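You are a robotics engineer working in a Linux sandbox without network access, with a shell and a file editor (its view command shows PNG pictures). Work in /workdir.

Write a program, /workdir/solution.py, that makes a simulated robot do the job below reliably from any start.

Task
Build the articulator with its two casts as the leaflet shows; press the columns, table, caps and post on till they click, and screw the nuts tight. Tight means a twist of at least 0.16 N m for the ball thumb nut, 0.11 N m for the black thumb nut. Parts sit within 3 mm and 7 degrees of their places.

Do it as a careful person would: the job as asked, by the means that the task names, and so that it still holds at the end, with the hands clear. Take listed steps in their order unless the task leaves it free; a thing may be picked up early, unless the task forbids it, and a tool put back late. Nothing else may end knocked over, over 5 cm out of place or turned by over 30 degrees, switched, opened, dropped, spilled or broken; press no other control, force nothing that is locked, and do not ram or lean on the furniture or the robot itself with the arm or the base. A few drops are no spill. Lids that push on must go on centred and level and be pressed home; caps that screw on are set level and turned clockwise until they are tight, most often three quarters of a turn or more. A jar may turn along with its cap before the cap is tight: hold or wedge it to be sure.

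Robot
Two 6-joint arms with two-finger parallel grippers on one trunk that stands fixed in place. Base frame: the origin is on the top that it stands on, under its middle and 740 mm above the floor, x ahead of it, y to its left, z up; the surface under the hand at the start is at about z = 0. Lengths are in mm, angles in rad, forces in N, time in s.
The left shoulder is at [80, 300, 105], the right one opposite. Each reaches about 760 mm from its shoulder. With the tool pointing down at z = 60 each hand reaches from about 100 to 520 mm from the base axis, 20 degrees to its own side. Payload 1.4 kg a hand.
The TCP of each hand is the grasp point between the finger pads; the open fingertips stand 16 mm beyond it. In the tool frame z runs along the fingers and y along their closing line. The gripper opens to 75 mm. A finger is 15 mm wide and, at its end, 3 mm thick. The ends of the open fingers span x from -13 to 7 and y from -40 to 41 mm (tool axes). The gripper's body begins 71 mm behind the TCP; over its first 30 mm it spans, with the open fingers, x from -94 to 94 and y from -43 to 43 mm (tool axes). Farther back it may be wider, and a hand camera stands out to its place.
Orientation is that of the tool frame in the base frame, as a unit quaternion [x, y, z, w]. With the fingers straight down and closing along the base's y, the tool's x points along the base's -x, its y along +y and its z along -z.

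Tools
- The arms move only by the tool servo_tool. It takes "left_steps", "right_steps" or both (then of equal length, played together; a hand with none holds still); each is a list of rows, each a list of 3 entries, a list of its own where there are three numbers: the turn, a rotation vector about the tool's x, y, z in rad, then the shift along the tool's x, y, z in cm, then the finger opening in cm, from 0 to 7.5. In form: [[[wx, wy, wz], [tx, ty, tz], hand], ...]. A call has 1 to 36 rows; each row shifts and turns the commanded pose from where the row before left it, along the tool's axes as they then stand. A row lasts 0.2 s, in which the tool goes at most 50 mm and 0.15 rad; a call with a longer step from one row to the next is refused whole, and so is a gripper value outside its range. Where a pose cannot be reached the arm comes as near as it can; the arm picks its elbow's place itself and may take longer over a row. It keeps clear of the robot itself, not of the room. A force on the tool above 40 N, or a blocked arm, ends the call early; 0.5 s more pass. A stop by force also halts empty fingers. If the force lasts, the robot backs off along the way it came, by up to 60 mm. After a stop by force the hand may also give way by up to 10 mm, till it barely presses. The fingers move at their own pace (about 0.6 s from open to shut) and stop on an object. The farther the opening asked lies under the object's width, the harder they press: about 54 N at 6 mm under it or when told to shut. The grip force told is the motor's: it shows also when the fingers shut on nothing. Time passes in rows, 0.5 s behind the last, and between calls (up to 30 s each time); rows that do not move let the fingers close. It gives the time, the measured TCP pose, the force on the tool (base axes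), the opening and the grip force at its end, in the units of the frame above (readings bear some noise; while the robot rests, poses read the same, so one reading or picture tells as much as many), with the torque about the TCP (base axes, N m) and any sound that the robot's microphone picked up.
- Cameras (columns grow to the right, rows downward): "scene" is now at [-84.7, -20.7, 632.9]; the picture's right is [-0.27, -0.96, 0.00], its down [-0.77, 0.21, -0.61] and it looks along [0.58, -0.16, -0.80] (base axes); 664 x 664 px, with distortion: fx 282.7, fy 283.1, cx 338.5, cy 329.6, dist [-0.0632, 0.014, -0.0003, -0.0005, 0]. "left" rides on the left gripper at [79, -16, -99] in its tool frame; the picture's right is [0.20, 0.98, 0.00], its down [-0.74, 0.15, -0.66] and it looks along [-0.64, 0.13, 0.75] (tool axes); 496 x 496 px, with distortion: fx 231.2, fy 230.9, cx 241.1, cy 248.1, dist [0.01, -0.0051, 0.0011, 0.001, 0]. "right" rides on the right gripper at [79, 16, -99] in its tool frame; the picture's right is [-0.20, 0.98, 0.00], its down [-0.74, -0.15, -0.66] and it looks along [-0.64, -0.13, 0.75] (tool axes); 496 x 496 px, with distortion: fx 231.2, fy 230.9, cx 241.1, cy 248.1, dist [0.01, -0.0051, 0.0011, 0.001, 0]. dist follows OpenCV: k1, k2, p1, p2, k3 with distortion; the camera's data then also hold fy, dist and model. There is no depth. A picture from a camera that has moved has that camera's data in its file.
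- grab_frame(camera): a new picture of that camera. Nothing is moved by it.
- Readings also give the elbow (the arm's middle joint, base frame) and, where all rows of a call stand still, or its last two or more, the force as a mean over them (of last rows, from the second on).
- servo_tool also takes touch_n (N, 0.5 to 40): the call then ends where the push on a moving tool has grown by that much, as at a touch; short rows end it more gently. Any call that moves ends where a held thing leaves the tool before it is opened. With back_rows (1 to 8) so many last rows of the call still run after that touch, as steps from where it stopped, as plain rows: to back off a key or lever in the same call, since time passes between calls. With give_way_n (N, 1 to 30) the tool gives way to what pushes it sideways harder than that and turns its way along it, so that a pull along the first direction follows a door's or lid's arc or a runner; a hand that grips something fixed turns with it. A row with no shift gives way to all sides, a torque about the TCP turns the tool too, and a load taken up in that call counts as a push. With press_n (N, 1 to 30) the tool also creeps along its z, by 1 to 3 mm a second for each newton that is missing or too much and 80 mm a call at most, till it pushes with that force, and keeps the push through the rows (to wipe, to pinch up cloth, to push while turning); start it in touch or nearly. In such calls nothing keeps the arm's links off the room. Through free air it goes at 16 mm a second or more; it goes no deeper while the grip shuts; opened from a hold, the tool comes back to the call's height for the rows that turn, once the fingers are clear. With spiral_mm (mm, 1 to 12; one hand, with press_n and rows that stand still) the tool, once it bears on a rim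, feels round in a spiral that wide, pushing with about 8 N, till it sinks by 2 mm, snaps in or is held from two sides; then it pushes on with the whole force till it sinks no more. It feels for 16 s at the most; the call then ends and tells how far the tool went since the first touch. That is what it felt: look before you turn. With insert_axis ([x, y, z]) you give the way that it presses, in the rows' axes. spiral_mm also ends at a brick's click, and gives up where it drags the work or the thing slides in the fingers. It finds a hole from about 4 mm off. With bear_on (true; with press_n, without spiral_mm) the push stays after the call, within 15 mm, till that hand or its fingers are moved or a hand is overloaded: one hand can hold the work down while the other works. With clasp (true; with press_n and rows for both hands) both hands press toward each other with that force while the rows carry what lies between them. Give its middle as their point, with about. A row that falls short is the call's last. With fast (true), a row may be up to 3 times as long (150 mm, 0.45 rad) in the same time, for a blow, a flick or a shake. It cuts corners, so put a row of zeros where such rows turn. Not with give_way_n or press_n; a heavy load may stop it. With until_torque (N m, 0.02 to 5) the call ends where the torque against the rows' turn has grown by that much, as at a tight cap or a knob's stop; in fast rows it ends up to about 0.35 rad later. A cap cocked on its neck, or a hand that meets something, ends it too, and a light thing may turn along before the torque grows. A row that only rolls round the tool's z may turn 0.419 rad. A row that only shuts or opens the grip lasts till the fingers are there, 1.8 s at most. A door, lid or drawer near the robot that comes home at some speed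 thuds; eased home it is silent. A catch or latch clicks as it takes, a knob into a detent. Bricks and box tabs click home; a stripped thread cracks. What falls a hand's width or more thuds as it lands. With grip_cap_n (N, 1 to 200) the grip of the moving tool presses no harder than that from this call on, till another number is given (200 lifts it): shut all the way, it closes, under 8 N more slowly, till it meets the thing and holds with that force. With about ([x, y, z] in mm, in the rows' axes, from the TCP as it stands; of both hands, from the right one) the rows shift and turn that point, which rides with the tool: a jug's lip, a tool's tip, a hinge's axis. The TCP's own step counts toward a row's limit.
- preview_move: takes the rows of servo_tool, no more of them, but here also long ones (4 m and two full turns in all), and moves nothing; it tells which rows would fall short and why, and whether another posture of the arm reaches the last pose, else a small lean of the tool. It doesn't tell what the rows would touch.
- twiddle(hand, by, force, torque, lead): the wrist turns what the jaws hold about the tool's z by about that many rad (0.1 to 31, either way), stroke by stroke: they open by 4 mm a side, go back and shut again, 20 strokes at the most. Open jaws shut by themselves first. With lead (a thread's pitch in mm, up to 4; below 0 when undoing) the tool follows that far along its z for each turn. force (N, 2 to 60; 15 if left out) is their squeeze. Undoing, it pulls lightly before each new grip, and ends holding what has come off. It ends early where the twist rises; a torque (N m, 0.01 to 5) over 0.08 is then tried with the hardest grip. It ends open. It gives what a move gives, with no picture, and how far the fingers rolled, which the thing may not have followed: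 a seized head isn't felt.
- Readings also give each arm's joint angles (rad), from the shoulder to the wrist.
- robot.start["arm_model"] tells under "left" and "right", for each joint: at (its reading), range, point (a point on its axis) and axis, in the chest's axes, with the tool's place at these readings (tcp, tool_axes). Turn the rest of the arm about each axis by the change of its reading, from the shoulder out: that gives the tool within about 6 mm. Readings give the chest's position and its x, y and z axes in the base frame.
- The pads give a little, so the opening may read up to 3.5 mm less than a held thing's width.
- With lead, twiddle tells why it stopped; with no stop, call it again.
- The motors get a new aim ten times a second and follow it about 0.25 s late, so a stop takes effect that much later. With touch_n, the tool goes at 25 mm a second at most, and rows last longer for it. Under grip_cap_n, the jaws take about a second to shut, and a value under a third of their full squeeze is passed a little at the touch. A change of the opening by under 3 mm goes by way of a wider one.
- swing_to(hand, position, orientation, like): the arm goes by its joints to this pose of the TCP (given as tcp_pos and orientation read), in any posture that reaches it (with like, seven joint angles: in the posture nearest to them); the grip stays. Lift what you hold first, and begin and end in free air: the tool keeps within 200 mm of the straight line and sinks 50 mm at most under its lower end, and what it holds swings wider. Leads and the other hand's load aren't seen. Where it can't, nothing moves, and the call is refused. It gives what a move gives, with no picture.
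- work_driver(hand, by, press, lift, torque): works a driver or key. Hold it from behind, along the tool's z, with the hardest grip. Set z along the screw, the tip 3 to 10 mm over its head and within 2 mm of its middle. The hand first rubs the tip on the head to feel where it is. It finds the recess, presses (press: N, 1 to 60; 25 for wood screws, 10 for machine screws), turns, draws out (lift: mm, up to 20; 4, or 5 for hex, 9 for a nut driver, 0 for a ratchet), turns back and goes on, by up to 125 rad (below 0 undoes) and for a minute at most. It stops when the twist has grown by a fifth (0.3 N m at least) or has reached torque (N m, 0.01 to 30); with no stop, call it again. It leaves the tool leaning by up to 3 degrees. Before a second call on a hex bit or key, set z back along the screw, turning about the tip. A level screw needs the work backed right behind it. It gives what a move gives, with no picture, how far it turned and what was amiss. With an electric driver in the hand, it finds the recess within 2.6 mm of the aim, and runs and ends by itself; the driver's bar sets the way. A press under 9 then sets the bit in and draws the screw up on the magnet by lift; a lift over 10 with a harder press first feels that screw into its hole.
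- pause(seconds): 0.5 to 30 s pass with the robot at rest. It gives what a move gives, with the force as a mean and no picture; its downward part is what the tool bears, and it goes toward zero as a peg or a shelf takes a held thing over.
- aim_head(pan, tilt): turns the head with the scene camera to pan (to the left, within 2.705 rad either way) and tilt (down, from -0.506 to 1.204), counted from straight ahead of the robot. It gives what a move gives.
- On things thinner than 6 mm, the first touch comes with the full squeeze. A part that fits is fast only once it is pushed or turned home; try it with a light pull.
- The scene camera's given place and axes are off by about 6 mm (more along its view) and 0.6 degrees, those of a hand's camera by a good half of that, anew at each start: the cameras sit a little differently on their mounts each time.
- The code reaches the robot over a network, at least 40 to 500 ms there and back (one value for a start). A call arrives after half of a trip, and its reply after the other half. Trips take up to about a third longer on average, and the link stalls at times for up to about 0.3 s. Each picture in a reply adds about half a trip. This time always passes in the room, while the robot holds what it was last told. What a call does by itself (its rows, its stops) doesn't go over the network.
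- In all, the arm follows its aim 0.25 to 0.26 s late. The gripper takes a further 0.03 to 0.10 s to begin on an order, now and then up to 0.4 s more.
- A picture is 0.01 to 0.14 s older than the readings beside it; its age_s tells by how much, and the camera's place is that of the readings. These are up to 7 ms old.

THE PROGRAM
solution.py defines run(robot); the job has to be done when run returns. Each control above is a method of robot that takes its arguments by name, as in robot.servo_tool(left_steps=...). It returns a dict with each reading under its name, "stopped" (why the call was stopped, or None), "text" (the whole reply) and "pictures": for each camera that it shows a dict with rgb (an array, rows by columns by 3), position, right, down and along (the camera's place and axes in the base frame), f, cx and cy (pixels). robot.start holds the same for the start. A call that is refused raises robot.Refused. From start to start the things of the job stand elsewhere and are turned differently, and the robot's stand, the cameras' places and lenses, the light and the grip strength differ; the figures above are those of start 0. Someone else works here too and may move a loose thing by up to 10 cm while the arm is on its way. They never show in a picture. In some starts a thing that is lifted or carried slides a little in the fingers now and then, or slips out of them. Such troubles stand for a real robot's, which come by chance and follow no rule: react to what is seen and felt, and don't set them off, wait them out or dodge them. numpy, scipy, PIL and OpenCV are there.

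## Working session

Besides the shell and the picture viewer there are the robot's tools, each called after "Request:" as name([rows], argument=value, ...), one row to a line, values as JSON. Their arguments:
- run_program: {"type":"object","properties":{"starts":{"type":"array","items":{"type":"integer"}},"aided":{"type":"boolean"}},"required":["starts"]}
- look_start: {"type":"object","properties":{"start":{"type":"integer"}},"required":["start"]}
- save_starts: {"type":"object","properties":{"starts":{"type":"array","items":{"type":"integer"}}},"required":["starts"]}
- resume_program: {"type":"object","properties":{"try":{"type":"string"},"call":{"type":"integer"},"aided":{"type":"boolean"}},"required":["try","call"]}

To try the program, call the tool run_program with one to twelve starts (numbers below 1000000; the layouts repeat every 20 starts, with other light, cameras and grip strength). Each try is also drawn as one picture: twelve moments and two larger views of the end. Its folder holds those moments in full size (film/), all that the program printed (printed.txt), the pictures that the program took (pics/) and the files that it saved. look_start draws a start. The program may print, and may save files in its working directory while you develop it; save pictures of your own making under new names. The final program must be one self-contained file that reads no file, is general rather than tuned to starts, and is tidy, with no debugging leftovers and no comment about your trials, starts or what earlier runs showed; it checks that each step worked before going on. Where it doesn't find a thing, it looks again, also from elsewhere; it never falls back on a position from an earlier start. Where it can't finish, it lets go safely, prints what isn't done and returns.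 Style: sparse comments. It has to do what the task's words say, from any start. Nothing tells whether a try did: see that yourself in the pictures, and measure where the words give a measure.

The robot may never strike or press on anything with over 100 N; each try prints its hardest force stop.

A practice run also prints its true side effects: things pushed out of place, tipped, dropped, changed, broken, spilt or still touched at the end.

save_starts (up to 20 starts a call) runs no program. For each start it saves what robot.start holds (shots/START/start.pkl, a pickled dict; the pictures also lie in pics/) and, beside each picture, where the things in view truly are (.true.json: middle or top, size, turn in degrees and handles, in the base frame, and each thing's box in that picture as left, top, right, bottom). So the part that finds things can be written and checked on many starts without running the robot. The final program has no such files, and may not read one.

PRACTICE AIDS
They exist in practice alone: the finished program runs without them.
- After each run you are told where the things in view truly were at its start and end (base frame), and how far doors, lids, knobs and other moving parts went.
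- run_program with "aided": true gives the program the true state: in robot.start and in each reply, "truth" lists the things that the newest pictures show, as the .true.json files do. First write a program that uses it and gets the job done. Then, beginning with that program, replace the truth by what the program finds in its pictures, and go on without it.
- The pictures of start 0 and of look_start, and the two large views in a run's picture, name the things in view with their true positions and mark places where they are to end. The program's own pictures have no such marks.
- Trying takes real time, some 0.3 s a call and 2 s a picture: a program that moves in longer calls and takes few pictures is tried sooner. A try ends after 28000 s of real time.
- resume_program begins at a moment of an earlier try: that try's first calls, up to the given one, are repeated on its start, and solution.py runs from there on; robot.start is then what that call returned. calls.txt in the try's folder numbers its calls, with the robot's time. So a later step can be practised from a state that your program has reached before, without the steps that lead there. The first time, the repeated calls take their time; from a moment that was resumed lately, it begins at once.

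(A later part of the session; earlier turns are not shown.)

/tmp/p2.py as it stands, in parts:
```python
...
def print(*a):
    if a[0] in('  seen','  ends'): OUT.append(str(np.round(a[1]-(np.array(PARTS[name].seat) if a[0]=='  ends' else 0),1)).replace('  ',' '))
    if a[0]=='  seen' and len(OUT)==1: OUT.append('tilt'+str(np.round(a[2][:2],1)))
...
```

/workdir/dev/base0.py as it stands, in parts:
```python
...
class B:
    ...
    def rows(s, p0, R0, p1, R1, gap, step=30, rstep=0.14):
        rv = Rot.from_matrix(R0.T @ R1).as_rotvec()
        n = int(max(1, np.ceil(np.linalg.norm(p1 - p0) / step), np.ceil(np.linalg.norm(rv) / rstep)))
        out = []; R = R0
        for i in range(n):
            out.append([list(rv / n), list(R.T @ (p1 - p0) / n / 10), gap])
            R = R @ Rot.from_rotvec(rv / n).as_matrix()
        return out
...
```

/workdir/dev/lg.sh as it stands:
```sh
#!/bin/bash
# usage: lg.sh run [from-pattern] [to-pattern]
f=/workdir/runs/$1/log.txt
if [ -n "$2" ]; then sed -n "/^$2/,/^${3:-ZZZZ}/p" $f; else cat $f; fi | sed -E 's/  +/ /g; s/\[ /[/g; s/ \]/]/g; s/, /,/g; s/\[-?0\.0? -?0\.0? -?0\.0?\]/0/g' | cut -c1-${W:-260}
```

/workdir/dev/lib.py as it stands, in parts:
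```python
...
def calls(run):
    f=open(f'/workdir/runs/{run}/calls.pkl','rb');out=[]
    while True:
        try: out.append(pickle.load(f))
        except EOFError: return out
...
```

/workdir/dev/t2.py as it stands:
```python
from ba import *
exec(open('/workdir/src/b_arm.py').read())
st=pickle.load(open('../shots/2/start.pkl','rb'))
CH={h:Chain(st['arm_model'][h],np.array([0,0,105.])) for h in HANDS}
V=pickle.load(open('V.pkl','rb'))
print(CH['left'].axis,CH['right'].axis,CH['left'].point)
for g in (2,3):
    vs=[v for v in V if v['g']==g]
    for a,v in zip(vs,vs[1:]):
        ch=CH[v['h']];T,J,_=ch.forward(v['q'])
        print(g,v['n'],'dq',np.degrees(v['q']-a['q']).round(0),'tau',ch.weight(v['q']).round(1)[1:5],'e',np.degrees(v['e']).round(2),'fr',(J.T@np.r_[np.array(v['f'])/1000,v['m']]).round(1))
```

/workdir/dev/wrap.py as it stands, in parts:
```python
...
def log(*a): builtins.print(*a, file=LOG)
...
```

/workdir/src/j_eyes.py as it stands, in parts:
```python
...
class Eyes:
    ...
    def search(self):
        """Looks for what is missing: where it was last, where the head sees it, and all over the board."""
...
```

```bash
cd /workdir; grep -B6 -A4 "green plate is not where it was" runs/017_start26/log.txt | grep -v SNAP | sed -E 's/  +/ /g' | cut -c1-200; echo; grep -B9 -A5 "does not sit right" runs/017_start24/log.txt | grep -v SNAP | sed -E 's/  +/ /g' | cut -c1-200
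```

```text
ADD green plate
 plan 1.7s right c0.64 grip0 pitch 16 slant 16 yaw 138
190 t515 r=8rows [-70.9 121. 77.7] [-0.04 0.29 0.16] g75 -> [214.6, -187.3, 64.4] F [0.1, 0.2, 2.3] M [-0.06, -0.03, -0.01] gap 74.6 0.2
 FIND 5.7s {'green plate': ([212, -183], 0, [0.92, 376.41, 0.88, 1.0])} still []
191 LOOK right 6.7s all 0.88 {'green plate': [0.92, 376.41, 0.88, 1.0]}
the green plate is not where it was
ADD green plate
 plan 1.5s right c0.61 grip0 pitch 16 slant 16 yaw 136
192 t524 r=1rows [-21.1 -2.7 -3.8] [-0.01 -0.01 0.04] g75 -> [201.4, -170.5, 61.9] F [-0.1, -4.4, -2.0] M [-0.01, -0.05, 0.07] gap 74.6 0.1
 FIND 4.7s {'green plate': ([194, -160], 0, [0.97, 424.26, 0.86, 1.0])} still []
193 LOOK right 5.8s all 0.90 {'green plate': [0.97, 424.26, 0.86, 1.0]}
the green plate is not where it was
ADD green plate
 plan 2.9s right c1.49 grip3 pitch 32 slant 32 yaw -5
194 t539 r=23rows [ 39.4 -14.8 -17. ] [ 0.23 -0.24 2.48] g75 -> [195.6, -150.1, 68.2] F [-1.3, 0.3, 2.8] M [-0.05, 0.07, 0.02] gap 74.6 0.1

150 LOOK left 1.1s all 0.93 {'right ball nut': [0.92, 222.52, 0.86, 0.7]}
 off [-1.04 1.3 -2.06] [0.09 0.01 0. ] in hand [ 4.42 0.08 22.18]
151 t378 l=6rows [ 5.3 0.4 10.1] [ 0. 0. -0.] g0 touch_n=14 -> [304.5, -133.8, 138.8] F [2.7, -3.2, 9.3] M [0.13, -0.03, 0.01] gap 22.6 50.0
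152 LOOK left 0.8s all 0.96 {'right ball nut': [0.92, 222.35, 0.86, 0.7]}
 seen [-0.26 0.78 8.13] [-0.48 -0.25 -0. ]
153 t382 l=7rows [-18.7 -1.1 -33.5] [ 0. -0. 0.] g32 -> [305.0, -133.9, 175.0] F [-4.8, 6.8, -4.0] M [-0.06, -0.06, 0.0] gap 31.6 0.1
 FIND 4.6s {} still ['right ball nut']
154 LOOK left 5.7s all 0.90 {'right ball nut': [0.36, 269.21, 0.48, 0.87]}
 ends [ 4.68 -53.19 104.36] [ -0.36 -0.55 -60.08]
the right ball nut does not sit right
155 t393 l=21rows [ 165.6 533.4 -176.9] [-0.77 0.13 -1.12] g32 -> [313.9, 393.2, 216.6] F [3.4, 0.9, 3.3] M [0.01, 0.0, 0.06] gap 31.6 0.0
156 t395 r=7rows [ 35.4 239.2 32.6] [-0.15 0.31 -0.62] g75 -> [306.8, -158.8, 179.6] F [-2.2, -2.1, -3.5] M [0.06, -0.06, 0.08] gap 74.5 0.1
157 LOOK right 0.7s all 0.91 {}
 FIND 3.8s {} still ['right ball nut']
158 t402 r=7rows [ -6.9 -240.2 -40.2] [ 0.15 -0.31 0.63] g75 -> [310.2, -392.0, 215.6] F [1.9, -0.4, 0.1] M [-0.02, 0.03, -0.07] gap 74.5 0.0
```

```bash
cd /workdir; W=185 dev/lg.sh 017_start26 "ADD incisal pin" | grep -vE "^SNAP" | sed -E 's/ M \[[^]]*\]//' | head -120
```

```text
ADD incisal pin
 plan 2.9s right c0.65 grip0 pitch 32 slant 29 yaw 17
453 t1062 r=7rows [-49. -144.8 21.9] [0.14 -0.23 0.18] g28 -> [413.1,-245.0,175.5] F [2.9,0.3,2.4] gap 27.4 0.1
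454 LOOK right 0.4s all 0.98 {'incisal pin': [0.97,269.07,0.71,0.73]}
455 t1064 r=4rows [18.1 -0.9 29.7] [-0.01 -0. -0.] g28 -> [414.2,-245.9,141.5] F [2.9,0.9,3.3] gap 27.4 0.1
456 LOOK right 0.3s all 0.98 {}
457 t1065 r=2rows [2.6 -0.2 4.4] 0 g28 -> [413.8,-245.9,136.1] F [2.2,-0.2,2.5] gap 27.4 0.0
458 t1066 r=1rows 0 0 g0 grip_cap_n=200 -> [414.2,-245.4,135.9] F [-3.0,-0.8,0.3] gap 12.5 52.9
459 t1068 r=6rows [-22.7 0.7 -35.] 0 g0 -> [414.5,-244.4,176.4] F [-5.7,-1.0,-4.1] gap 12.5 53.5
460 t1074 r=23rows [64.6 305.2 -173.5] [-0.49 -0.01 -0.57] g0 -> [133.3,-84.1,285.8] F [0.8,0.7,3.7] gap 12.5 53.2
461 LOOK right 0.9s all 0.91 {'incisal pin': [0.99,279.76,0.83,0.67]}
462 t1077 r=3rows [-26.3 -39.8 14.1] [0.01 -0.01 -0.] g0 -> [183.8,-80.4,287.1] F [0.5,-1.1,-2.4] gap 12.5 53.2
463 LOOK right 0.8s all 0.91 {'incisal pin': [0.97,279.59,0.84,0.67]}
464 t1079 r=4rows [6.6 0.4 12.9] [-0. 0.02 -0.] g0 -> [184.3,-78.2,272.7] F [1.9,1.3,2.7] gap 12.5 53.4
465 LOOK right 0.8s all 0.91 {'incisal pin': [0.98,279.46,0.8,0.67]}
 off [1.71 -0.24 -0.01] [0.09 -0.36 -0.] in hand [57.51 -0.26 108.26]
466 t1082 r=7rows [10.6 -0.4 16.] 0 g0 touch_n=14 -> [184.6,-77.5,254.5] F [1.2,2.4,3.8] gap 12.5 53.1
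467 LOOK right 0.8s all 0.92 {'incisal pin': [0.96,257.84,0.82,0.59]}
 seen [1.05 1.11 87.22] [0.18 -0.23 -0.]
468 t1086 r=12rows [26.9 -3.4 41.2] 0 g0 touch_n=14 -> [184.1,-77.9,204.4] F [1.2,3.0,3.5] gap 12.5 53.1
469 LOOK right 0.7s all 0.90 {'incisal pin': [0.96,232.3,0.79,0.56]}
 seen [0.51 0.36 37.57] [0.08 -0.17 -0.]
470 t1090 r=10rows [22.5 -2.1 34.6] [-0. 0.01 -0.] g0 touch_n=14 -> [183.1,-77.5,165.4] F [0.0,-0.8,8.5] gap 12.5 53.2
471 LOOK right 0.8s all 0.92 {'red cap': [0.75,17.14,0.01,0.27],'incisal pin': [0.95,231.72,0.82,0.58]}
 seen [-0.07 0.3 -1.14] [0.01 -0.12 -0.]
472 t1093 r=6rows [-18.2 2.7 -27.9] 0 g22 -> [185.4,-74.4,197.5] F [-1.4,-2.1,-4.3] gap 21.5 0.3
473 LOOK right 0.9s all 0.89 {'incisal pin': [0.9,302.8,0.86,0.82]}
 ends [-118.3 0.15 -89.06] [-0.29 0.77 59.4]
ADD left lock pin
 plan 2.7s right c0.76 grip0 pitch 16 slant 17 yaw 59
474 t1101 r=15rows [-10.8 -236.2 109.5] [0.07 0.23 -0.02] g28 -> [411.6,-167.6,113.1] F [2.3,0.6,2.3] gap 27.7 0.0
475 LOOK right 0.6s all 0.87 {'left lock pin': [0.93,117.41,0.78,0.59]}
476 t1103 r=4rows [12.4 -0.2 34.] 0 g28 -> [413.0,-168.4,76.7] F [-0.4,0.3,2.1] gap 27.7 0.0
477 LOOK right 0.4s all 0.89 {}
478 t1105 r=2rows [2.4 -0.7 4.9] 0 g28 -> [412.7,-168.9,71.4] F [-0.6,0.3,1.5] gap 27.7 0.0
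479 t1106 r=1rows 0 0 g0 grip_cap_n=200 -> [412.8,-169.2,71.0] F [-3.3,-1.7,0.6] gap 12.5 52.7
480 t1108 r=6rows [-14.4 -0.7 -39.2] 0 g0 -> [413.1,-168.8,109.9] F [-1.7,-0.1,-3.3] gap 12.5 52.7
481 t1111 r=9rows [-128.5 115.1 -73.] [-0.09 -0.06 -0.26] g0 -> [349.2,-35.8,224.4] F [-4.4,-3.7,-5.7] gap 12.5 52.8
482 LOOK right 0.8s all 0.95 {'left lock pin': [0.85,118.34,0.63,0.53]}
483 t1113 r=2rows [26.5 35.1 -10.3] [-0.03 0.05 0.01] g0 -> [308.5,-52.5,221.8] F [4.5,3.9,4.2] gap 12.5 53.2
484 LOOK right 0.7s all 0.88 {'incisal pin': [0.27,266.08,0.93,0.44],'left lock pin': [0.95,117.92,0.61,0.53]}
485 t1115 r=4rows [4. 1.8 14.] [-0.01 0.04 0.] g0 -> [305.2,-51.4,209.1] F [2.0,2.4,2.5] gap 12.5 53.4
486 LOOK right 1.0s all 0.91 {'left lock pin': [0.96,117.72,0.63,0.53]}
 off [-1.24 0. 1.54] [0.25 0.18 -0.] in hand [13.28 0.06 59.48]
487 t1119 r=8rows [5.9 -1.2 19.5] 0 g0 touch_n=14 -> [307.0,-50.4,187.7] F [5.0,4.0,3.9] gap 12.5 53.0
488 LOOK right 0.7s all 0.93 {'left lock pin': [0.96,90.9,0.51,0.39]}
 seen [0.36 0.98 28.25] [0.16 0.06 -0.]
489 t1122 r=8rows [10.4 -0.7 31.7] 0 g0 touch_n=14 -> [306.8,-50.7,157.6] F [1.3,0.5,9.5] gap 12.5 53.1
490 LOOK right 1.5s all 0.87 {'left lock pin': [0.71,29.56,0.04,0.14]}
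 seen [0.62 0.64 -0.63] [0.32 -0.33 -0.]
491 t1126 r=5rows [-8.3 0. -22.] [0. -0.01 0.] g22 -> [308.6,-49.1,178.3] F [-5.9,-4.7,-4.3] gap 21.5 0.1
492 LOOK right 0.7s all 0.91 {'left lock pin': [0.83,101.47,0.6,0.48]}
 ends [0.46 28.56 -30.91] [0.43 -0.9 74.82]
ADD right lock pin
 plan 2.2s right c0.62 grip0 pitch 24 slant 26 yaw 23
493 t1132 r=11rows [84.9 -182.7 35.2] [0.39 -0.16 0.82] g28 -> [409.0,-207.4,113.7] F [5.8,0.2,1.9] gap 27.6 0.1
494 LOOK right 0.5s all 0.91 {'base': [0.51,184.46,0.99,0.08],'right lock pin': [0.74,116.67,0.87,0.59]}
495 t1134 r=4rows [16.4 -1.6 30.4] 0 g28 -> [410.4,-208.2,80.4] F [0.1,-0.5,2.4] gap 27.6 0.0
496 LOOK right 0.4s all 0.90 {'base': [0.59,282.1,0.77,0.1]}
497 t1136 r=3rows [3.3 -1.2 5.1] 0 g28 -> [409.9,-208.7,74.9] F [-0.7,0.4,2.1] gap 27.6 0.2
498 t1136 r=1rows 0 0 g0 grip_cap_n=200 -> [410.3,-209.3,74.4] F [2.8,1.8,2.6] gap 12.4 53.5
499 t1138 r=6rows [-20.8 0.2 -36.4] 0 g0 -> [411.7,-209.1,114.1] F [-0.5,0.3,-4.3] gap 12.4 53.3
500 t1141 r=8rows [-55.3 97.4 -94.7] [-0.42 0.03 -0.81] g0 -> [349.5,-136.5,224.5] F [-5.3,-1.9,-4.5] gap 12.4 52.7
501 LOOK right 1.4s all 0.89 {'right lock pin': [0.89,124.13,0.57,0.54]}
502 t1144 r=5rows [-11.1 47. 5.4] [-0.02 -0. 0.] g0 -> [306.2,-110.2,224.4] F [4.0,2.4,2.7] gap 12.4 52.7
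503 LOOK right 1.1s all 0.88 {'right ball nut': [0.6,110.72,0.41,0.37],'right lock pin': [0.9,125.67,0.62,0.55]}
504 t1147 r=4rows [5.8 -1.3 12.9] [0.01 0.01 0.] g0 -> [307.5,-109.9,210.4] F [3.3,1.3,2.9] gap 12.4 52.9
505 LOOK right 1.1s all 0.88 {'right lock pin': [0.9,127.15,0.66,0.56]}
 off [-0.13 -0.19 0.22] [-0.01 0.19 -0.] in hand [20.92 -0.08 58.65]
506 t1151 r=7rows [8.3 0.2 17.2] 0 g0 touch_n=14 -> [307.5,-109.3,191.6] F [3.6,1.9,3.1] gap 12.4 52.6
507 LOOK right 1.2s all 0.87 {'right lock pin': [0.9,99.28,0.56,0.43]}
 seen [0.4 0.99 29.62] [0.12 -0.1 -0.]
508 t1154 r=8rows [15. -0.4 29.9] 0 g0 touch_n=14 -> [307.8,-109.7,161.0] F [1.8,0.5,10.0] gap 12.4 52.9
509 LOOK right 1.2s all 0.88 {'right lock pin': [0.56,32.73,0.03,0.17]}
 seen [1. 0.9 -0.5] [0.47 -0.65 -0.]
510 t1158 r=5rows [-10.2 -0.4 -19.5] [0.01 -0.01 -0.] g21 -> [309.4,-109.6,180.1] F [-2.8,-0.8,-2.3] gap 21.8 0.2
511 LOOK right 1.1s all 0.86 {'right teal cap': [0.61,204.98,0.93,1.0],'right lock pin': [0.78,91.54,0.7,0.47]}
 ends [0.87 -27. -31.38] [-0.28 -0.89 74.96]
ADD red cap
 plan 1.8s right c0.42 grip0 pitch 16 slant 16 yaw 58
512 t1168 r=21rows [73.4 -36.9 144.7] [-0. 0.08 0.25] g32 -> [402.5,-106.0,72.7] F [-1.0,-1.1,0.4] gap 31.3 0.0
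513 LOOK right 0.5s all 0.91 {'right ball nut': [0.53,150.89,0.51,0.22],'upper frame': [0.53,104.55,1.0,0.14],'red cap': [1.0,144.73,0.83,1.0]}
514 t1170 r=4rows [13.1 -1.4 32.8] [-0. 0. 0.01] g32 -> [402.7,-108.2,38.8] F [-0.5,0.4,1.7] gap 31.3 0.0
515 LOOK right 0.4s all 0.92 {}
516 t1172 r=3rows [2.2 0.2 6.] 0 g32 -> [402.5,-109.1,32.2] F [2.2,0.3,2.0] gap 31.3 0.1
517 t1173 r=1rows 0 0 g0 grip_cap_n=200 -> [402.4,-108.8,31.1] F [-1.6,-0.6,-1.1] gap 16.5 53.2
518 t1174 r=2rows [-4.6 0.2 -13.3] [-0. 0. 0.01] g0 -> [402.8,-108.4,43.4] F [-0.1,-0.7,-3.6] gap 16.5 53.3
519 t1181 r=31rows [-126.3 175.6 -190.4] [-0.17 -0.11 0.09] g0 -> [185.6,-72.6,212.0] F [0.1,-0.6,2.0] gap 16.5 53.2
520 LOOK right 0.9s all 0.89 {'red cap': [0.94,66.81,0.63,0.39]}
521 t1184 r=4rows [5.7 -1.8 15.] [0. 0.01 0.] g0 -> [184.6,-74.4,194.6] F [2.3,4.3,3.8] gap 16.5 52.9
522 LOOK right 0.8s all 0.90 {'red cap': [1.0,64.83,0.63,0.37]}
 off [-1.02 0.06 -1.36] [-0.47 0.12 0.01] in hand [1.17 -0.11 20.3]
523 t1187 r=8rows [4.9 -1.5 17.3] [-0. -0.01 -0.] g0 touch_n=14 -> [186.3,-74.5,180.7] F [0.9,1.6,13.6] gap 16.5 53.3 heard: snap
 seen [0.66 0.5 -0.27] [0.5 -0.26 -0.01]
524 t1189 r=5rows [-6.5 0.7 -19.4] [0. -0.01 0.01] g26 -> [187.0,-74.1,197.6] F [-2.1,-3.6,-4.1] gap 25.5 0.1
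525 LOOK right 0.9s all 0.90 {'right ball nut': [0.58,108.91,0.63,0.48],'red cap': [0.95,144.17,0.91,1.0]}
 ends [0.65 0.27 122.82] [0.12 -0.82 59.47]
526 t1194 r=12rows [-7.1 -370.1 -29.2] [0.49 -0.14 1.23] g26 -> [310.7,-390.9,218.0] F [1.6,-0.9,2.7] gap 25.5 0.0
The articulator is built.
```

```bash
cd /workdir; cat dev/ov.py; W=200 dev/lg.sh 017_start24 "152 LOOK" "ADD green" | grep -vE "^SNAP" | sed -E 's/ M \[[^]]*\]//' | grep -vE "^[0-9]+ t" | head -30; python3 dev/ov.py 017_start24 3 640 None 152 154 157
```

```text
import sys
from PIL import Image
# usage: ov.py run cols size x0,y0,x1,y1 n n n
run,cols,size,crop=sys.argv[1],int(sys.argv[2]),int(sys.argv[3]),eval(sys.argv[4])
import glob
fs=[]
for a in sys.argv[5:]:
    r,n=(a.split(':') if ':' in a else (run,a))
    fs.append(f'/workdir/runs/{r}/ov/{int(n.rstrip("f")):04d}{"f" if n.endswith("f") else ""}.jpg')
ims=[Image.open(f) for f in fs];ims=[i.crop(crop) if crop else i for i in ims]
ims=[i.resize((size,size*i.height//i.width),Image.LANCZOS) for i in ims]
h=max(i.height for i in ims);W=Image.new('RGB',(cols*size,h*((len(ims)+cols-1)//cols)))
for k,i in enumerate(ims): W.paste(i,(k%cols*size,k//cols*h))
W.save('/workdir/pics/a.png')
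152 LOOK left 0.8s all 0.96 {'right ball nut': [0.92,222.35,0.86,0.7]}
 seen [-0.26 0.78 8.13] [-0.48 -0.25 -0.]
 FIND 4.6s {} still ['right ball nut']
154 LOOK left 5.7s all 0.90 {'right ball nut': [0.36,269.21,0.48,0.87]}
 ends [4.68 -53.19 104.36] [-0.36 -0.55 -60.08]
the right ball nut does not sit right
157 LOOK right 0.7s all 0.91 {}
 FIND 3.8s {} still ['right ball nut']
159 LOOK scene 0.7s all 0.93 {}
 FIND 4.4s {'right ball nut': ([238,-115],0,[0.88,79.6,0.77,0.86])} still []
161 LOOK right 0.6s all 0.91 {'blue column': [0.51,77.01,0.96,0.4]}
 FIND 4.1s {'right ball nut': ([238,-115],0,[0.91,190.76,0.87,0.83])} still []
ADD right ball nut
 plan 1.2s right c0.23 grip0 pitch 8 slant 8 yaw 94
163 LOOK right 0.6s all 0.87 {'orange plate': [0.18,110.36,1.0,0.15],'right ball nut': [0.82,247.9,0.81,0.86]}
165 LOOK right 0.4s all 0.90 {}
170 LOOK right 1.0s all 0.89 {'right ball nut': [0.9,243.15,0.58,0.68]}
172 LOOK right 1.0s all 0.89 {'right ball nut': [0.91,242.77,0.56,0.68]}
 off [-0.43 0.53 -0.93] [0.16 0.26 -0.] in hand [2.3 -0.02 21.36]
174 LOOK right 0.9s all 0.90 {'right ball nut': [0.89,242.47,0.55,0.68]}
 seen [0.05 -0.19 6.33] [0.27 -0.48 0.]
176 LOOK right 0.6s all 0.89 {'right ball nut': [0.8,258.7,0.73,0.87]}
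 ends [0.38 -0.22 84.73] [0.01 -0.69 90.18]
ADD right ball nut
 strokes right 16
178 LOOK right 0.8s all 0.88 {'right ball nut': [0.86,224.15,0.83,0.83]}
180 LOOK right 0.6s all 0.87 {}
184 LOOK right 0.7s all 0.87 {'left teal cap': [0.77,22.6,0.09,0.34],'right ball nut': [0.85,297.19,0.73,0.83]}
 stroke 15 [0.08 -0.39 6.01] twist 0.04 0 base [5.02 0.56] 0.11
187 LOOK right 0.7s all 0.87 {'right ball nut': [0.84,300.78,0.73,0.84]}
```

View /workdir/pics/a.png

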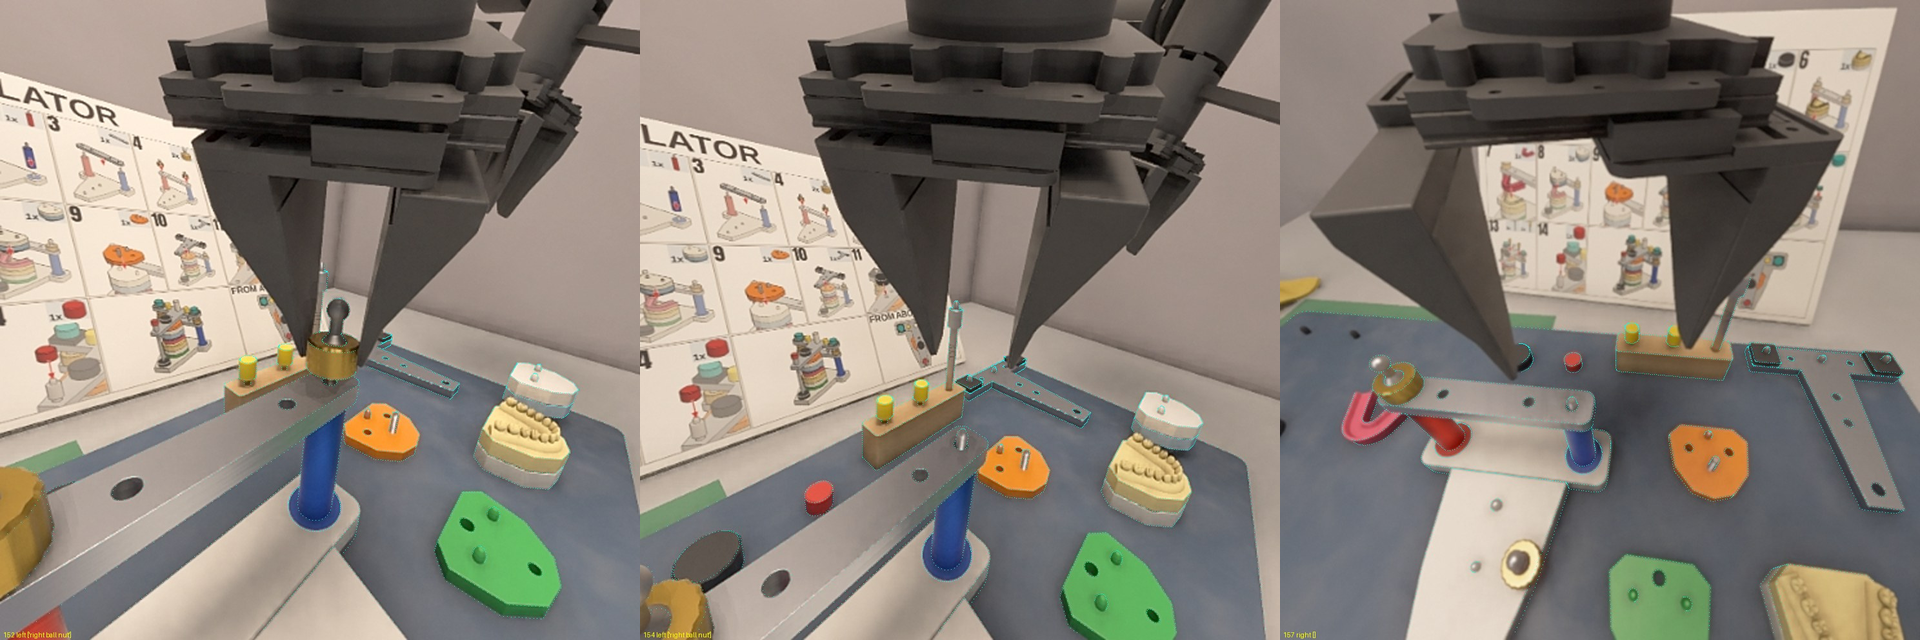

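```bash
cd /workdir; cat > /tmp/t6.py <<'E'
import glob,re
for f in sorted(glob.glob('/workdir/runs/01[567]*/log.txt')):
    cur=None;rows=[]
    L=open(f).read().split('\n')
    for i,l in enumerate(L):
        if l.startswith('ADD'): cur=l[4:]
        if cur and 'nut' in cur:
            if l.startswith('  seen'):
                v=[float(x) for x in re.findall(r'-?\d+\.\d*',l)][:3]
                F=[x for x in L[i-3:i] if 'touch_n' in x]
                f3=re.search(r'F \[([^]]*)\]',F[-1]).group(1).split(',')[2] if F else ''
                rows.append(f'{cur[0]}({(v[0]**2+v[1]**2)**.5:.1f} {v[2]:.1f} F{f3.strip()})')
            if l.startswith('  ends'):
                v=[float(x) for x in re.findall(r'-?\d+\.\d*',l)][:3]
                rows.append(f'=>{v[2]-(77.7 if "ball" in cur else 18.7):.1f} |')
    print(f.split('/')[3],' '.join(rows))
E
python3 /tmp/t6.py; cat /tmp/t2.py
```

```text
015_start10 
015_start11 
015_start12 
015_start13 
015_start14 
015_start15 
015_start16 
015_start17 
015_start18 
015_start19 
015_start8 
015_start9 
016_start20 l(0.1 6.3 F-1.3) =>6.5 | l(1.0 4.0 F2.0) =>31.3 |
016_start21 l(0.1 6.6 F6.8) =>7.0 | r(0.9 6.3 F5.4) =>6.6 | b(0.6 6.2 F11.1) =>7.0 |
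016_start22 l(0.5 6.2 F7.6) =>6.2 | r(1.1 5.9 F8.6) =>5.9 | b(0.5 5.6 F9.3) =>5.9 |
016_start23 l(0.3 6.3 F6.4) =>6.4 | r(0.9 6.5 F9.0) =>6.3 | b(0.3 6.1 F12.2) =>6.8 |
017_start24 l(0.2 6.5 F8.6) =>6.7 | r(0.8 8.1 F9.3) =>26.7 | r(0.2 6.3 F10.4) =>7.0 |
017_start25 l(0.2 6.5 F7.0) =>7.1 | r(0.6 6.4 F6.6) =>6.1 |
017_start26 l(0.3 6.5 F7.9) =>6.9 | r(0.7 7.9 F10.2) =>7.1 | b(0.5 5.7 F9.4) =>6.3 |
017_start27 l(0.2 6.6 F7.2) =>6.6 | r(1.4 6.0 F7.4) =>6.2 |
017_start28 l(0.3 6.5 F11.3) =>6.2 | r(1.2 8.3 F5.1) r(1.1 6.3 F6.0) =>6.5 |
017_start29 l(0.3 6.3 F7.4) =>6.7 |
017_start30 l(0.4 6.5 F1.5) =>6.8 | r(1.7 8.1 F10.3) r(2.0 8.2 F10.5) r(1.5 8.1 F9.3) r(2.1 6.0 F6.5) =>5.9 |
017_start31 l(0.1 6.5 F9.9) =>6.7 | r(0.5 8.3 F8.6) =>7.5 |
017_start32 l(0.4 6.3 F8.0) =>6.7 | r(0.8 6.2 F6.6) =>6.2 |
017_start33 l(0.1 6.7 F9.1) =>6.9 | r(0.3 8.1 F5.7) =>6.8 |
017_start34 l(0.2 6.5 F8.3) =>6.9 | r(0.8 6.3 F7.2) =>6.2 |
017_start35 l(0.3 6.6 F9.5) =>6.7 |
exec(open('/workdir/dev/lib.py').read())
for s in range(24,36):
    C=calls(f'017_start{s}');prev=None;out=[];last=None
    for i,c in enumerate(C[1:],1):
        n,k,r=c
        if n!='servo_tool' or r is None: continue
        h='left' if 'left_steps' in k else 'right'
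        if k.get('grip_cap_n',200)<100:
            p=np.array(r[h+'_tcp_pos']);d=p-prev[h+'_tcp_pos'];R0,R1=[Rotation.from_quat(x[h+'_orientation']) for x in (prev,r)]
            rv=(R0.inv()*R1).as_rotvec()[2]%(2*np.pi);cmd=sum(x[0][2] for x in k[h+'_steps'])
            s_=f"{i}:{'S' if 'until_torque' in k else 'F'}{k['grip_cap_n']:.0f}N rot{rv:.2f}/{cmd:.2f} d{norm(d[:2]):.0f} M{r[h+'_moment'][2]:.2f} g{r[h+'_finger_gap']:.1f} f{r[h+'_gripper_force']:.0f} {'TQ' if 'torque grew' in (r['stopped'] or '') else ''}"
            if 'until_torque' in k or r[h+'_moment'][2]>.15 or r[h+'_finger_gap']<21: out.append(s_)
            elif last!=1: out.append('\n     ..')
            last=0 if ('until_torque' in k or r[h+'_moment'][2]>.15) else 1
        prev=r
    print(s,' | '.join(out)[:900])
```

```bash
cd /workdir; python3 /tmp/t2.py | cut -c1-420
```

```text
24 
     .. | 119:F25N rot3.63/3.67 d2 M0.32 g22.8 f22  | 122:S25N rot1.55/1.57 d18 M0.01 g0.0 f2  | 129:F25N rot3.90/3.93 d3 M0.28 g22.9 f22  | 132:S25N rot1.53/1.57 d2 M0.31 g23.0 f24  | 135:S29N rot0.27/1.57 d2 M-0.06 g23.1 f28 TQ | 
     .. | 209:F25N rot3.90/3.93 d1 M0.28 g23.7 f23  | 212:S25N rot0.37/1.57 d0 M-0.12 g22.7 f24 TQ
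25 
     .. | 118:F25N rot3.63/3.66 d1 M0.17 g23.1 f21  | 121:S25N rot1.54/1.57 d3 M0.25 g23.2 f26  | 124:S29N rot1.49/1.57 d18 M0.02 g0.0 f42  | 131:F25N rot3.64/3.67 d0 M0.18 g22.8 f23  | 134:S25N rot1.56/1.57 d13 M0.09 g14.6 f4  | 
     .. | 144:F25N rot3.66/3.66 d14 M0.04 g4.8 f4  | 151:F25N rot3.67/3.67 d16 M0.03 g3.7 f6  | 158:F25N rot3.64/3.67 d5 M0.22 g23.5 f24  | 161:S25N rot1.54/1.57 d9 M0.12 g20.4 f24  | 164:S25N rot1.56/1.57 d18 M-0.02 g0.0 f41  | 171:F25N rot3.64/3.66 d3 M0.20 g23.3 f23  | 174:S25N rot1.55/1.57 d7 M0.10 g21.8 f23  | 177:S25N rot1.54/1.57 d4 M0.23 g23.0 f21  | 180:S29N rot0.06/1.57 d1 M-0.20 g22.9 f27 TQ | 
     .. | 236:F25N rot3.64/3.67 d0 M0.25 g23.1 f20  | 239:S25N rot1.46/1.57 d17 M0.01 g0.0 f41  | 246:F25N rot3.63/3.66 d1 M0.27 g22.9 f22  | 249:S25N rot1.55/1.57 d18 M0.01 g0.1 f42  | 256:F25N rot3.64/3.67 d1 M0.29 g22.7 f26  | 259:S25N rot1.56/1.57 d16 M0.
26 
     .. | 109:F25N rot3.90/3.93 d7 M0.18 g22.9 f23  | 112:S25N rot0.39/1.57 d0 M-0.01 g22.9 f24 TQ | 
     .. | 180:F25N rot3.90/3.93 d7 M0.17 g22.8 f22  | 183:S25N rot1.55/1.57 d2 M0.18 g23.0 f23  | 186:S29N rot0.40/1.57 d5 M-0.03 g22.9 f26 TQ | 
     .. | 400:F22N rot3.90/3.93 d7 M0.35 g29.3 f22  | 403:S22N rot1.53/1.57 d2 M0.32 g29.1 f20 
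27 
     .. | 116:F25N rot3.90/3.93 d4 M0.28 g23.1 f22  | 119:S25N rot0.54/1.57 d0 M-0.11 g22.6 f22 TQ | 
     .. | 172:F25N rot3.89/3.93 d5 M0.31 g22.9 f23  | 175:S25N rot1.55/1.57 d2 M0.30 g23.1 f23  | 178:S29N rot0.11/1.57 d0 M-0.14 g23.4 f27 TQ
28 
     .. | 120:F25N rot3.64/3.67 d2 M0.17 g22.8 f25  | 123:S25N rot1.53/1.57 d6 M0.31 g23.0 f24  | 
     .. | 179:F25N rot3.89/3.93 d2 M0.27 g22.5 f27  | 182:S25N rot1.54/1.57 d1 M0.27 g23.0 f22  | 185:S29N rot1.52/1.57 d1 M0.33 g23.0 f27 
29 
     .. | 116:F25N rot3.64/3.66 d3 M0.21 g23.3 f23  | 119:S25N rot1.54/1.57 d12 M0.05 g15.8 f3  | 132:F25N rot3.64/3.66 d4 M0.19 g22.8 f22  | 135:S25N rot1.53/1.57 d3 M0.17 g23.1 f21  | 138:S29N rot1.56/1.57 d17 M0.00 g0.0 f30  | 145:F25N rot3.64/3.67 d4 M0.21 g22.5 f23  | 148:S25N rot1.53/1.57 d5 M0.19 g23.0 f21  | 151:S29N rot1.50/1.57 d18 M-0.01 g0.3 f30  | 158:F25N rot3.64/3.67 d3 M0.25 g22.8 f24  | 161:S25N rot1
30 
     .. | 116:F25N rot3.63/3.67 d3 M0.26 g23.5 f25  | 119:S25N rot0.40/1.57 d3 M-0.07 g23.0 f24 TQ | 
     .. | 187:F25N rot3.64/3.67 d3 M0.21 g23.3 f24  | 190:S25N rot1.53/1.57 d3 M0.30 g22.8 f22  | 193:S29N rot1.54/1.57 d8 M0.12 g20.9 f31  | 196:S29N rot1.54/1.57 d5 M0.27 g22.8 f26  | 199:S33N rot1.55/1.57 d8 M0.11 g20.6 f29  | 202:S33N rot1.53/1.57 d4 M0.32 g22.8 f31  | 205:S37N rot1.54/1.57 d4 M0.30 g23.0 f31  | 208:S41N rot1.53/1.57 d4 M0.27 g22.8 f42  | 211:S45N rot1.28/1.57 d16 M-0.01 g0.0 f4  | 218:F25N rot3.
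31 
     .. | 121:F25N rot3.64/3.67 d4 M0.19 g23.2 f24  | 124:S25N rot1.53/1.57 d3 M0.22 g22.9 f21  | 127:S29N rot1.55/1.57 d7 M0.12 g21.5 f25  | 130:S29N rot1.54/1.57 d3 M0.27 g22.6 f29  | 133:S33N rot1.55/1.57 d8 M0.11 g20.0 f31  | 136:S33N rot1.53/1.57 d4 M0.26 g22.6 f29  | 139:S37N rot1.55/1.57 d8 M0.09 g20.2 f32  | 142:S37N rot1.53/1.57 d4 M0.22 g22.8 f33  | 145:S41N rot1.55/1.57 d8 M0.02 g20.0 f33  | 154:F25N rot3.
32 
     .. | 116:S25N rot1.54/1.57 d3 M0.20 g23.2 f26  | 119:S29N rot0.54/1.57 d2 M-0.06 g23.3 f26 TQ | 
     .. | 172:F25N rot3.90/3.92 d7 M0.21 g22.8 f27  | 175:S25N rot1.54/1.57 d2 M0.34 g22.8 f22 
33 
     .. | 113:F25N rot3.90/3.93 d4 M0.29 g23.3 f22  | 116:S25N rot1.54/1.57 d2 M0.29 g23.4 f23  | 119:S29N rot1.53/1.57 d3 M0.31 g23.1 f30  | 122:S33N rot1.53/1.57 d2 M0.32 g22.9 f30  | 
     .. | 175:F25N rot3.89/3.92 d3 M0.28 g22.9 f22  | 178:S25N rot0.30/1.57 d0 M-0.03 g22.8 f26 TQ
34 
     .. | 113:F25N rot3.90/3.93 d5 M0.19 g23.0 f22  | 116:S25N rot1.15/1.57 d19 M-0.03 g0.0 f41  | 123:F25N rot3.91/3.93 d5 M0.29 g23.1 f23  | 126:S25N rot1.54/1.57 d2 M0.26 g23.1 f26  | 129:S29N rot1.53/1.57 d2 M0.33 g23.3 f29  | 
     .. | 182:F25N rot3.91/3.93 d4 M0.16 g23.3 f22  | 185:S25N rot1.54/1.57 d3 M0.14 g23.0 f24  | 188:S29N rot1.55/1.57 d3 M0.13 g22.9 f25  | 191:S29N rot0.45/1.57 d5 M0.02 g23.3 f25 TQ
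35 
     .. | 126:F25N rot3.64/3.67 d3 M0.17 g23.6 f24  | 129:S25N rot1.56/1.57 d16 M-0.05 g15.5 f8  | 136:F25N rot3.65/3.66 d4 M0.18 g23.4 f24  | 139:S25N rot1.55/1.57 d9 M0.07 g22.2 f22  | 142:S25N rot1.56/1.57 d12 M0.08 g19.9 f21  | 145:F25N rot3.64/3.67 d4 M0.30 g23.0 f23  | 148:S25N rot1.54/1.57 d9 M0.19 g22.3 f22  | 151:S29N rot1.48/1.57 d20 M-0.03 g0.0 f44  | 158:F25N rot3.65/3.67 d5 M0.16 g22.8 f23  | 161:S25N ro
     .. | 187:F25N rot3.66/3.66 d15 M0.01 g8.6 f4  | 194:F25N rot3.55/3.66 d18 M-0.01 g0.0 f0 
```

```bash
cd /workdir; cat > /tmp/t7.py <<'E'
exec(open('/workdir/dev/lib.py').read())
runs=sorted(os.path.basename(os.path.dirname(f)) for f in glob.glob('/workdir/runs/*/calls.pkl'))
for run in runs:
    if run.startswith('017'): continue
    try: C=calls(run)
    except Exception as e: continue
    out=[]
    for i,c in enumerate(C[1:],1):
        n,k,r=c
        if r is None or n=='grab_frame': continue
        h=k.get('hand') or ('left' if 'left_steps' in k else 'right')
        if n=='twiddle': out.append(f"{i}:tw {k.get('force')},{k.get('torque')} "+r['text'].split('\n')[-1][:110])
        elif abs(r[h+'_moment'][2])>.33 and 20<r[h+'_finger_gap']<31: out.append(f"{i}:M{r[h+'_moment'][2]:.2f} g{r[h+'_finger_gap']} f{r[h+'_gripper_force']:.0f}")
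    if out: print(run,' | '.join(out)[:600])
print()
for s in (25,29,30,31,33,35):
    C=calls(f'017_start{s}');prev=None;out=[]
    for i,c in enumerate(C[1:],1):
        n,k,r=c
        if n!='servo_tool' or r is None: continue
        h='left' if 'left_steps' in k else 'right'
        if 'until_torque' in k:
            R1=Rotation.from_quat(r[h+'_orientation']).as_matrix()
            d=R1.T@(np.array(r[h+'_tcp_pos'])-prev[h+'_tcp_pos']);F=R1.T@r[h+'_force']
            out.append(f"{h[0]}{k['grip_cap_n']:.0f} d{d[0]:.0f},{d[1]:.0f},{d[2]:.0f} F{F[0]:.0f},{F[1]:.0f},{F[2]:.0f} M{r[h+'_moment'][2]:.2f}")
        prev=r
    print(s,' | '.join(out[:9]))
E
python3 /tmp/t7.py
```

```text
011_start3 5:tw 15,0.2 stopped: the jaws are shut, and hold nothing | 7:tw 15,0.2 stopped: the jaws are shut, and hold nothing | 9:tw 15,0.2 stopped: the jaws are shut, and hold nothing
013_start0 103:tw 15,0.2 stopped: the arm has no room for the strokes | 106:tw 15,0.2 stopped: the arm has no room for the strokes | 109:tw 15,0.2 stopped: the arm has no room for the strokes | 112:tw 15,0.2 stopped: the arm has no room for the strokes
013_start2 99:tw 15,0.2 stopped: the arm has no room for the strokes | 102:tw 15,0.2 stopped: the arm has no room for the strokes | 105:tw 15,0.2 stopped: the arm has no room for the strokes | 108:tw 15,0.2 stopped: the arm has no room for the strokes
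014_start4 521:M0.49 g28.8 f25 | 524:M0.37 g28.9 f22 | 527:M0.38 g29.0 f22
016_start21 128:M0.36 g23.1 f30 | 192:M0.36 g23.1 f30
016_start22 122:M0.34 g22.9 f30 | 196:M0.61 g22.9 f60 | 359:M0.40 g28.6 f20
016_start23 132:M0.44 g22.9 f35 | 583:M1.41 g26.1 f0 | 586:M-0.49 g29.6 f0

25 r25 d1,-3,0 F7,2,-1 M0.25 | r29 d-17,-4,3 F-4,-1,-1 M0.02 | r25 d-12,-2,1 F0,1,-2 M0.09 | r25 d-9,-3,0 F-9,-2,-7 M0.12 | r25 d-17,-4,2 F5,2,2 M-0.02 | r25 d-6,-3,-1 F-4,-0,-5 M0.10 | r25 d-1,-4,-0 F6,1,1 M0.23 | r29 d0,1,0 F-1,-6,-4 M-0.20 | r25 d-17,-3,2 F-1,-1,1 M0.01
29 r25 d-12,-3,3 F3,2,-0 M0.05 | r25 d-0,-3,2 F1,2,-1 M0.17 | r29 d-16,-3,6 F-4,-0,-1 M0.00 | r25 d-3,-4,2 F7,1,-1 M0.19 | r29 d-17,-3,6 F7,1,3 M-0.01 | r25 d-1,-3,3 F8,1,-1 M0.12 | r25 d-6,-3,2 F-6,-1,-5 M0.20 | r29 d-18,-4,6 F-5,-2,0 M-0.03 | r25 d-1,-3,2 F8,2,0 M0.21
30 r25 d3,-0,-0 F-2,-6,-4 M-0.07 | r25 d1,-3,3 F5,1,0 M0.30 | r29 d-7,-3,2 F-8,-1,-7 M0.12 | r29 d2,-4,3 F-0,2,-0 M0.27 | r33 d-7,-3,3 F-4,-1,-6 M0.11 | r33 d2,-3,3 F2,-0,-1 M0.32 | r37 d1,-3,2 F6,2,-0 M0.30 | r41 d1,-4,2 F6,2,-1 M0.27 | r45 d-15,-3,6 F-4,-3,-1 M-0.01
31 r25 d2,-3,2 F4,2,-1 M0.22 | r29 d-5,-4,3 F5,2,-1 M0.12 | r29 d2,-2,2 F8,2,-1 M0.27 | r33 d-8,-2,3 F-4,-2,-3 M0.11 | r33 d2,-4,3 F7,3,0 M0.26 | r37 d-8,-2,3 F-9,-1,-6 M0.09 | r37 d1,-4,2 F8,2,-0 M0.22 | r41 d-8,-3,2 F-8,-1,-7 M0.02 | r25 d1,-2,2 F6,3,1 M0.21
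33 r25 d-1,0,4 F4,2,-1 M0.29 | r29 d-2,-2,4 F-0,1,-2 M0.31 | r33 d1,-2,4 F6,3,0 M0.32 | r25 d0,0,1 F-1,-3,-2 M-0.03
35 r25 d-15,-1,3 F-7,-0,-2 M-0.05 | r25 d-9,-1,1 F-7,0,-6 M0.07 | r25 d-11,-1,2 F-3,-0,-5 M0.08 | r25 d-9,-1,0 F1,2,-2 M0.19 | r29 d-19,-2,3 F5,0,3 M-0.03 | r25 d-1,-1,1 F6,1,-1 M0.20 | r29 d-20,-2,5 F-6,-2,-2 M-0.03 | r25 d-2,-1,1 F9,2,-1 M0.27 | r29 d-17,-1,3 F-3,3,-1 M0.09
```

```bash
cd /workdir; cat > /tmp/t8.py <<'E'
import glob,re,collections
R=collections.defaultdict(list)
for f in sorted(glob.glob('/workdir/runs/01[67]*/log.txt')):
    cur=None;rows=[]
    for l in open(f).read().split('\n'):
        if l.startswith('ADD'): cur=l[4:];rows=[]
        if l.startswith('  seen'):
            v=[float(x) for x in re.findall(r'-?\d+\.\d*',l)][:3]
            rows.append(f'{(v[0]**2+v[1]**2)**.5:.1f}/{v[2]:.1f}')
        if l.startswith('  ends'): R[cur].append('>'.join(rows));rows=[]
for k,v in R.items():
    if 'nut' not in k: print(k,' '.join(v))
E
python3 /tmp/t8.py
```

```text
red column     0.4/-0.0 0.3/-0.5 0.3/-0.2 1.1/-2.3 2.1/-2.6 0.3/0.0 0.8/0.8 0.3/-0.3 0.7/0.0 1.2/-0.1 0.1/0.6 0.6/-0.2
blue column     0.7/0.5 0.6/-0.2 0.6/0.3 1.0/-0.0 0.9/-0.1 0.5/0.3 0.2/0.4 0.5/-0.5 0.2/0.2 0.3/0.2 0.5/-0.4 0.7/0.1
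cross bar 0.3/0.2 1.5/18.1>1.8/18.6>0.5/0.3 0.3/-0.5 0.7/0.2 0.4/0.2 0.7/0.1 0.5/-0.0 0.9/0.2 0.9/0.1 0.8/0.1 0.1/0.2 0.8/0.2 0.0/-0.1 0.7/0.1 0.7/0.2 0.8/-0.0
green plate 0.4/0.8 1.1/7.4>0.8/0.3 0.5/0.9 0.1/0.6 0.5/2.0>0.4/1.9 0.4/0.5 0.2/1.0 0.3/0.7 0.7/0.6 0.2/0.6 1.1/0.8 0.1/0.3
incisal table 1.1/0.7   0.8/0.2 0.3/-0.3 0.1/-0.2 0.6/-0.6 0.6/-0.5 0.7/-0.5 0.8/-0.3 0.5/-1.1
lower cast 0.8/0.1 1.3/0.4 1.9/0.1 1.3/0.3
wax bite 1.0/-0.9 0.5/-0.4 0.6/-0.7 0.8/-0.8
upper cast 1.0/-0.3 0.9/-0.1 0.2/-0.8 1.3/-0.5
orange plate 0.4/0.2 0.7/0.1 0.3/0.2 0.5/-0.1
upper frame 0.4/0.7 0.5/1.1 0.8/0.7 0.8/0.6
post    1.7/-0.9
left teal cap 1.0/1.2 1.1/1.3 1.1/1.1 1.5/0.9
right teal cap 1.4/1.2 1.5/0.5   0.5/-0.5
incisal pin 2.1/86.7>1.9/32.7>2.5/-1.7 0.9/86.6>0.3/32.5>2.6/-1.9 1.7/88.0>1.6/33.6>1.8/-1.9 2.5/87.7>2.9/33.7>5.0/-1.9 2.8/86.8>2.2/32.3>2.4/-2.1 1.9/86.5>2.4/30.7>2.7/-1.9 2.2/86.7>2.5/32.1>2.4/-2.1 2.1/87.0>1.9/32.5>2.5/-2.3 2.3/87.8>2.4/32.9>4.3/-2.3 2.3/88.2>2.0/33.5>2.5/-2.2 3.2/87.1>2.9/86.5>2.7/87.3>3.1/33.7>3.5/-2.0 1.3/87.8>1.4/34.0>1.1/-1.3 2.4/87.2>2.1/31.6>4.1/-1.6 1.6/86.1>2.0/32.1>3.0/-1.9 1.4/87.2>1.3/32.2>1.6/-1.9 1.5/87.2>0.6/37.6>0.3/-1.1
left lock pin 1.3/27.6>2.3/-2.2 1.1/27.4>2.1/-1.7 1.0/28.2>0.9/-0.6
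right lock pin 1.1/29.6>1.3/-0.5
red cap 0.8/-0.3
```

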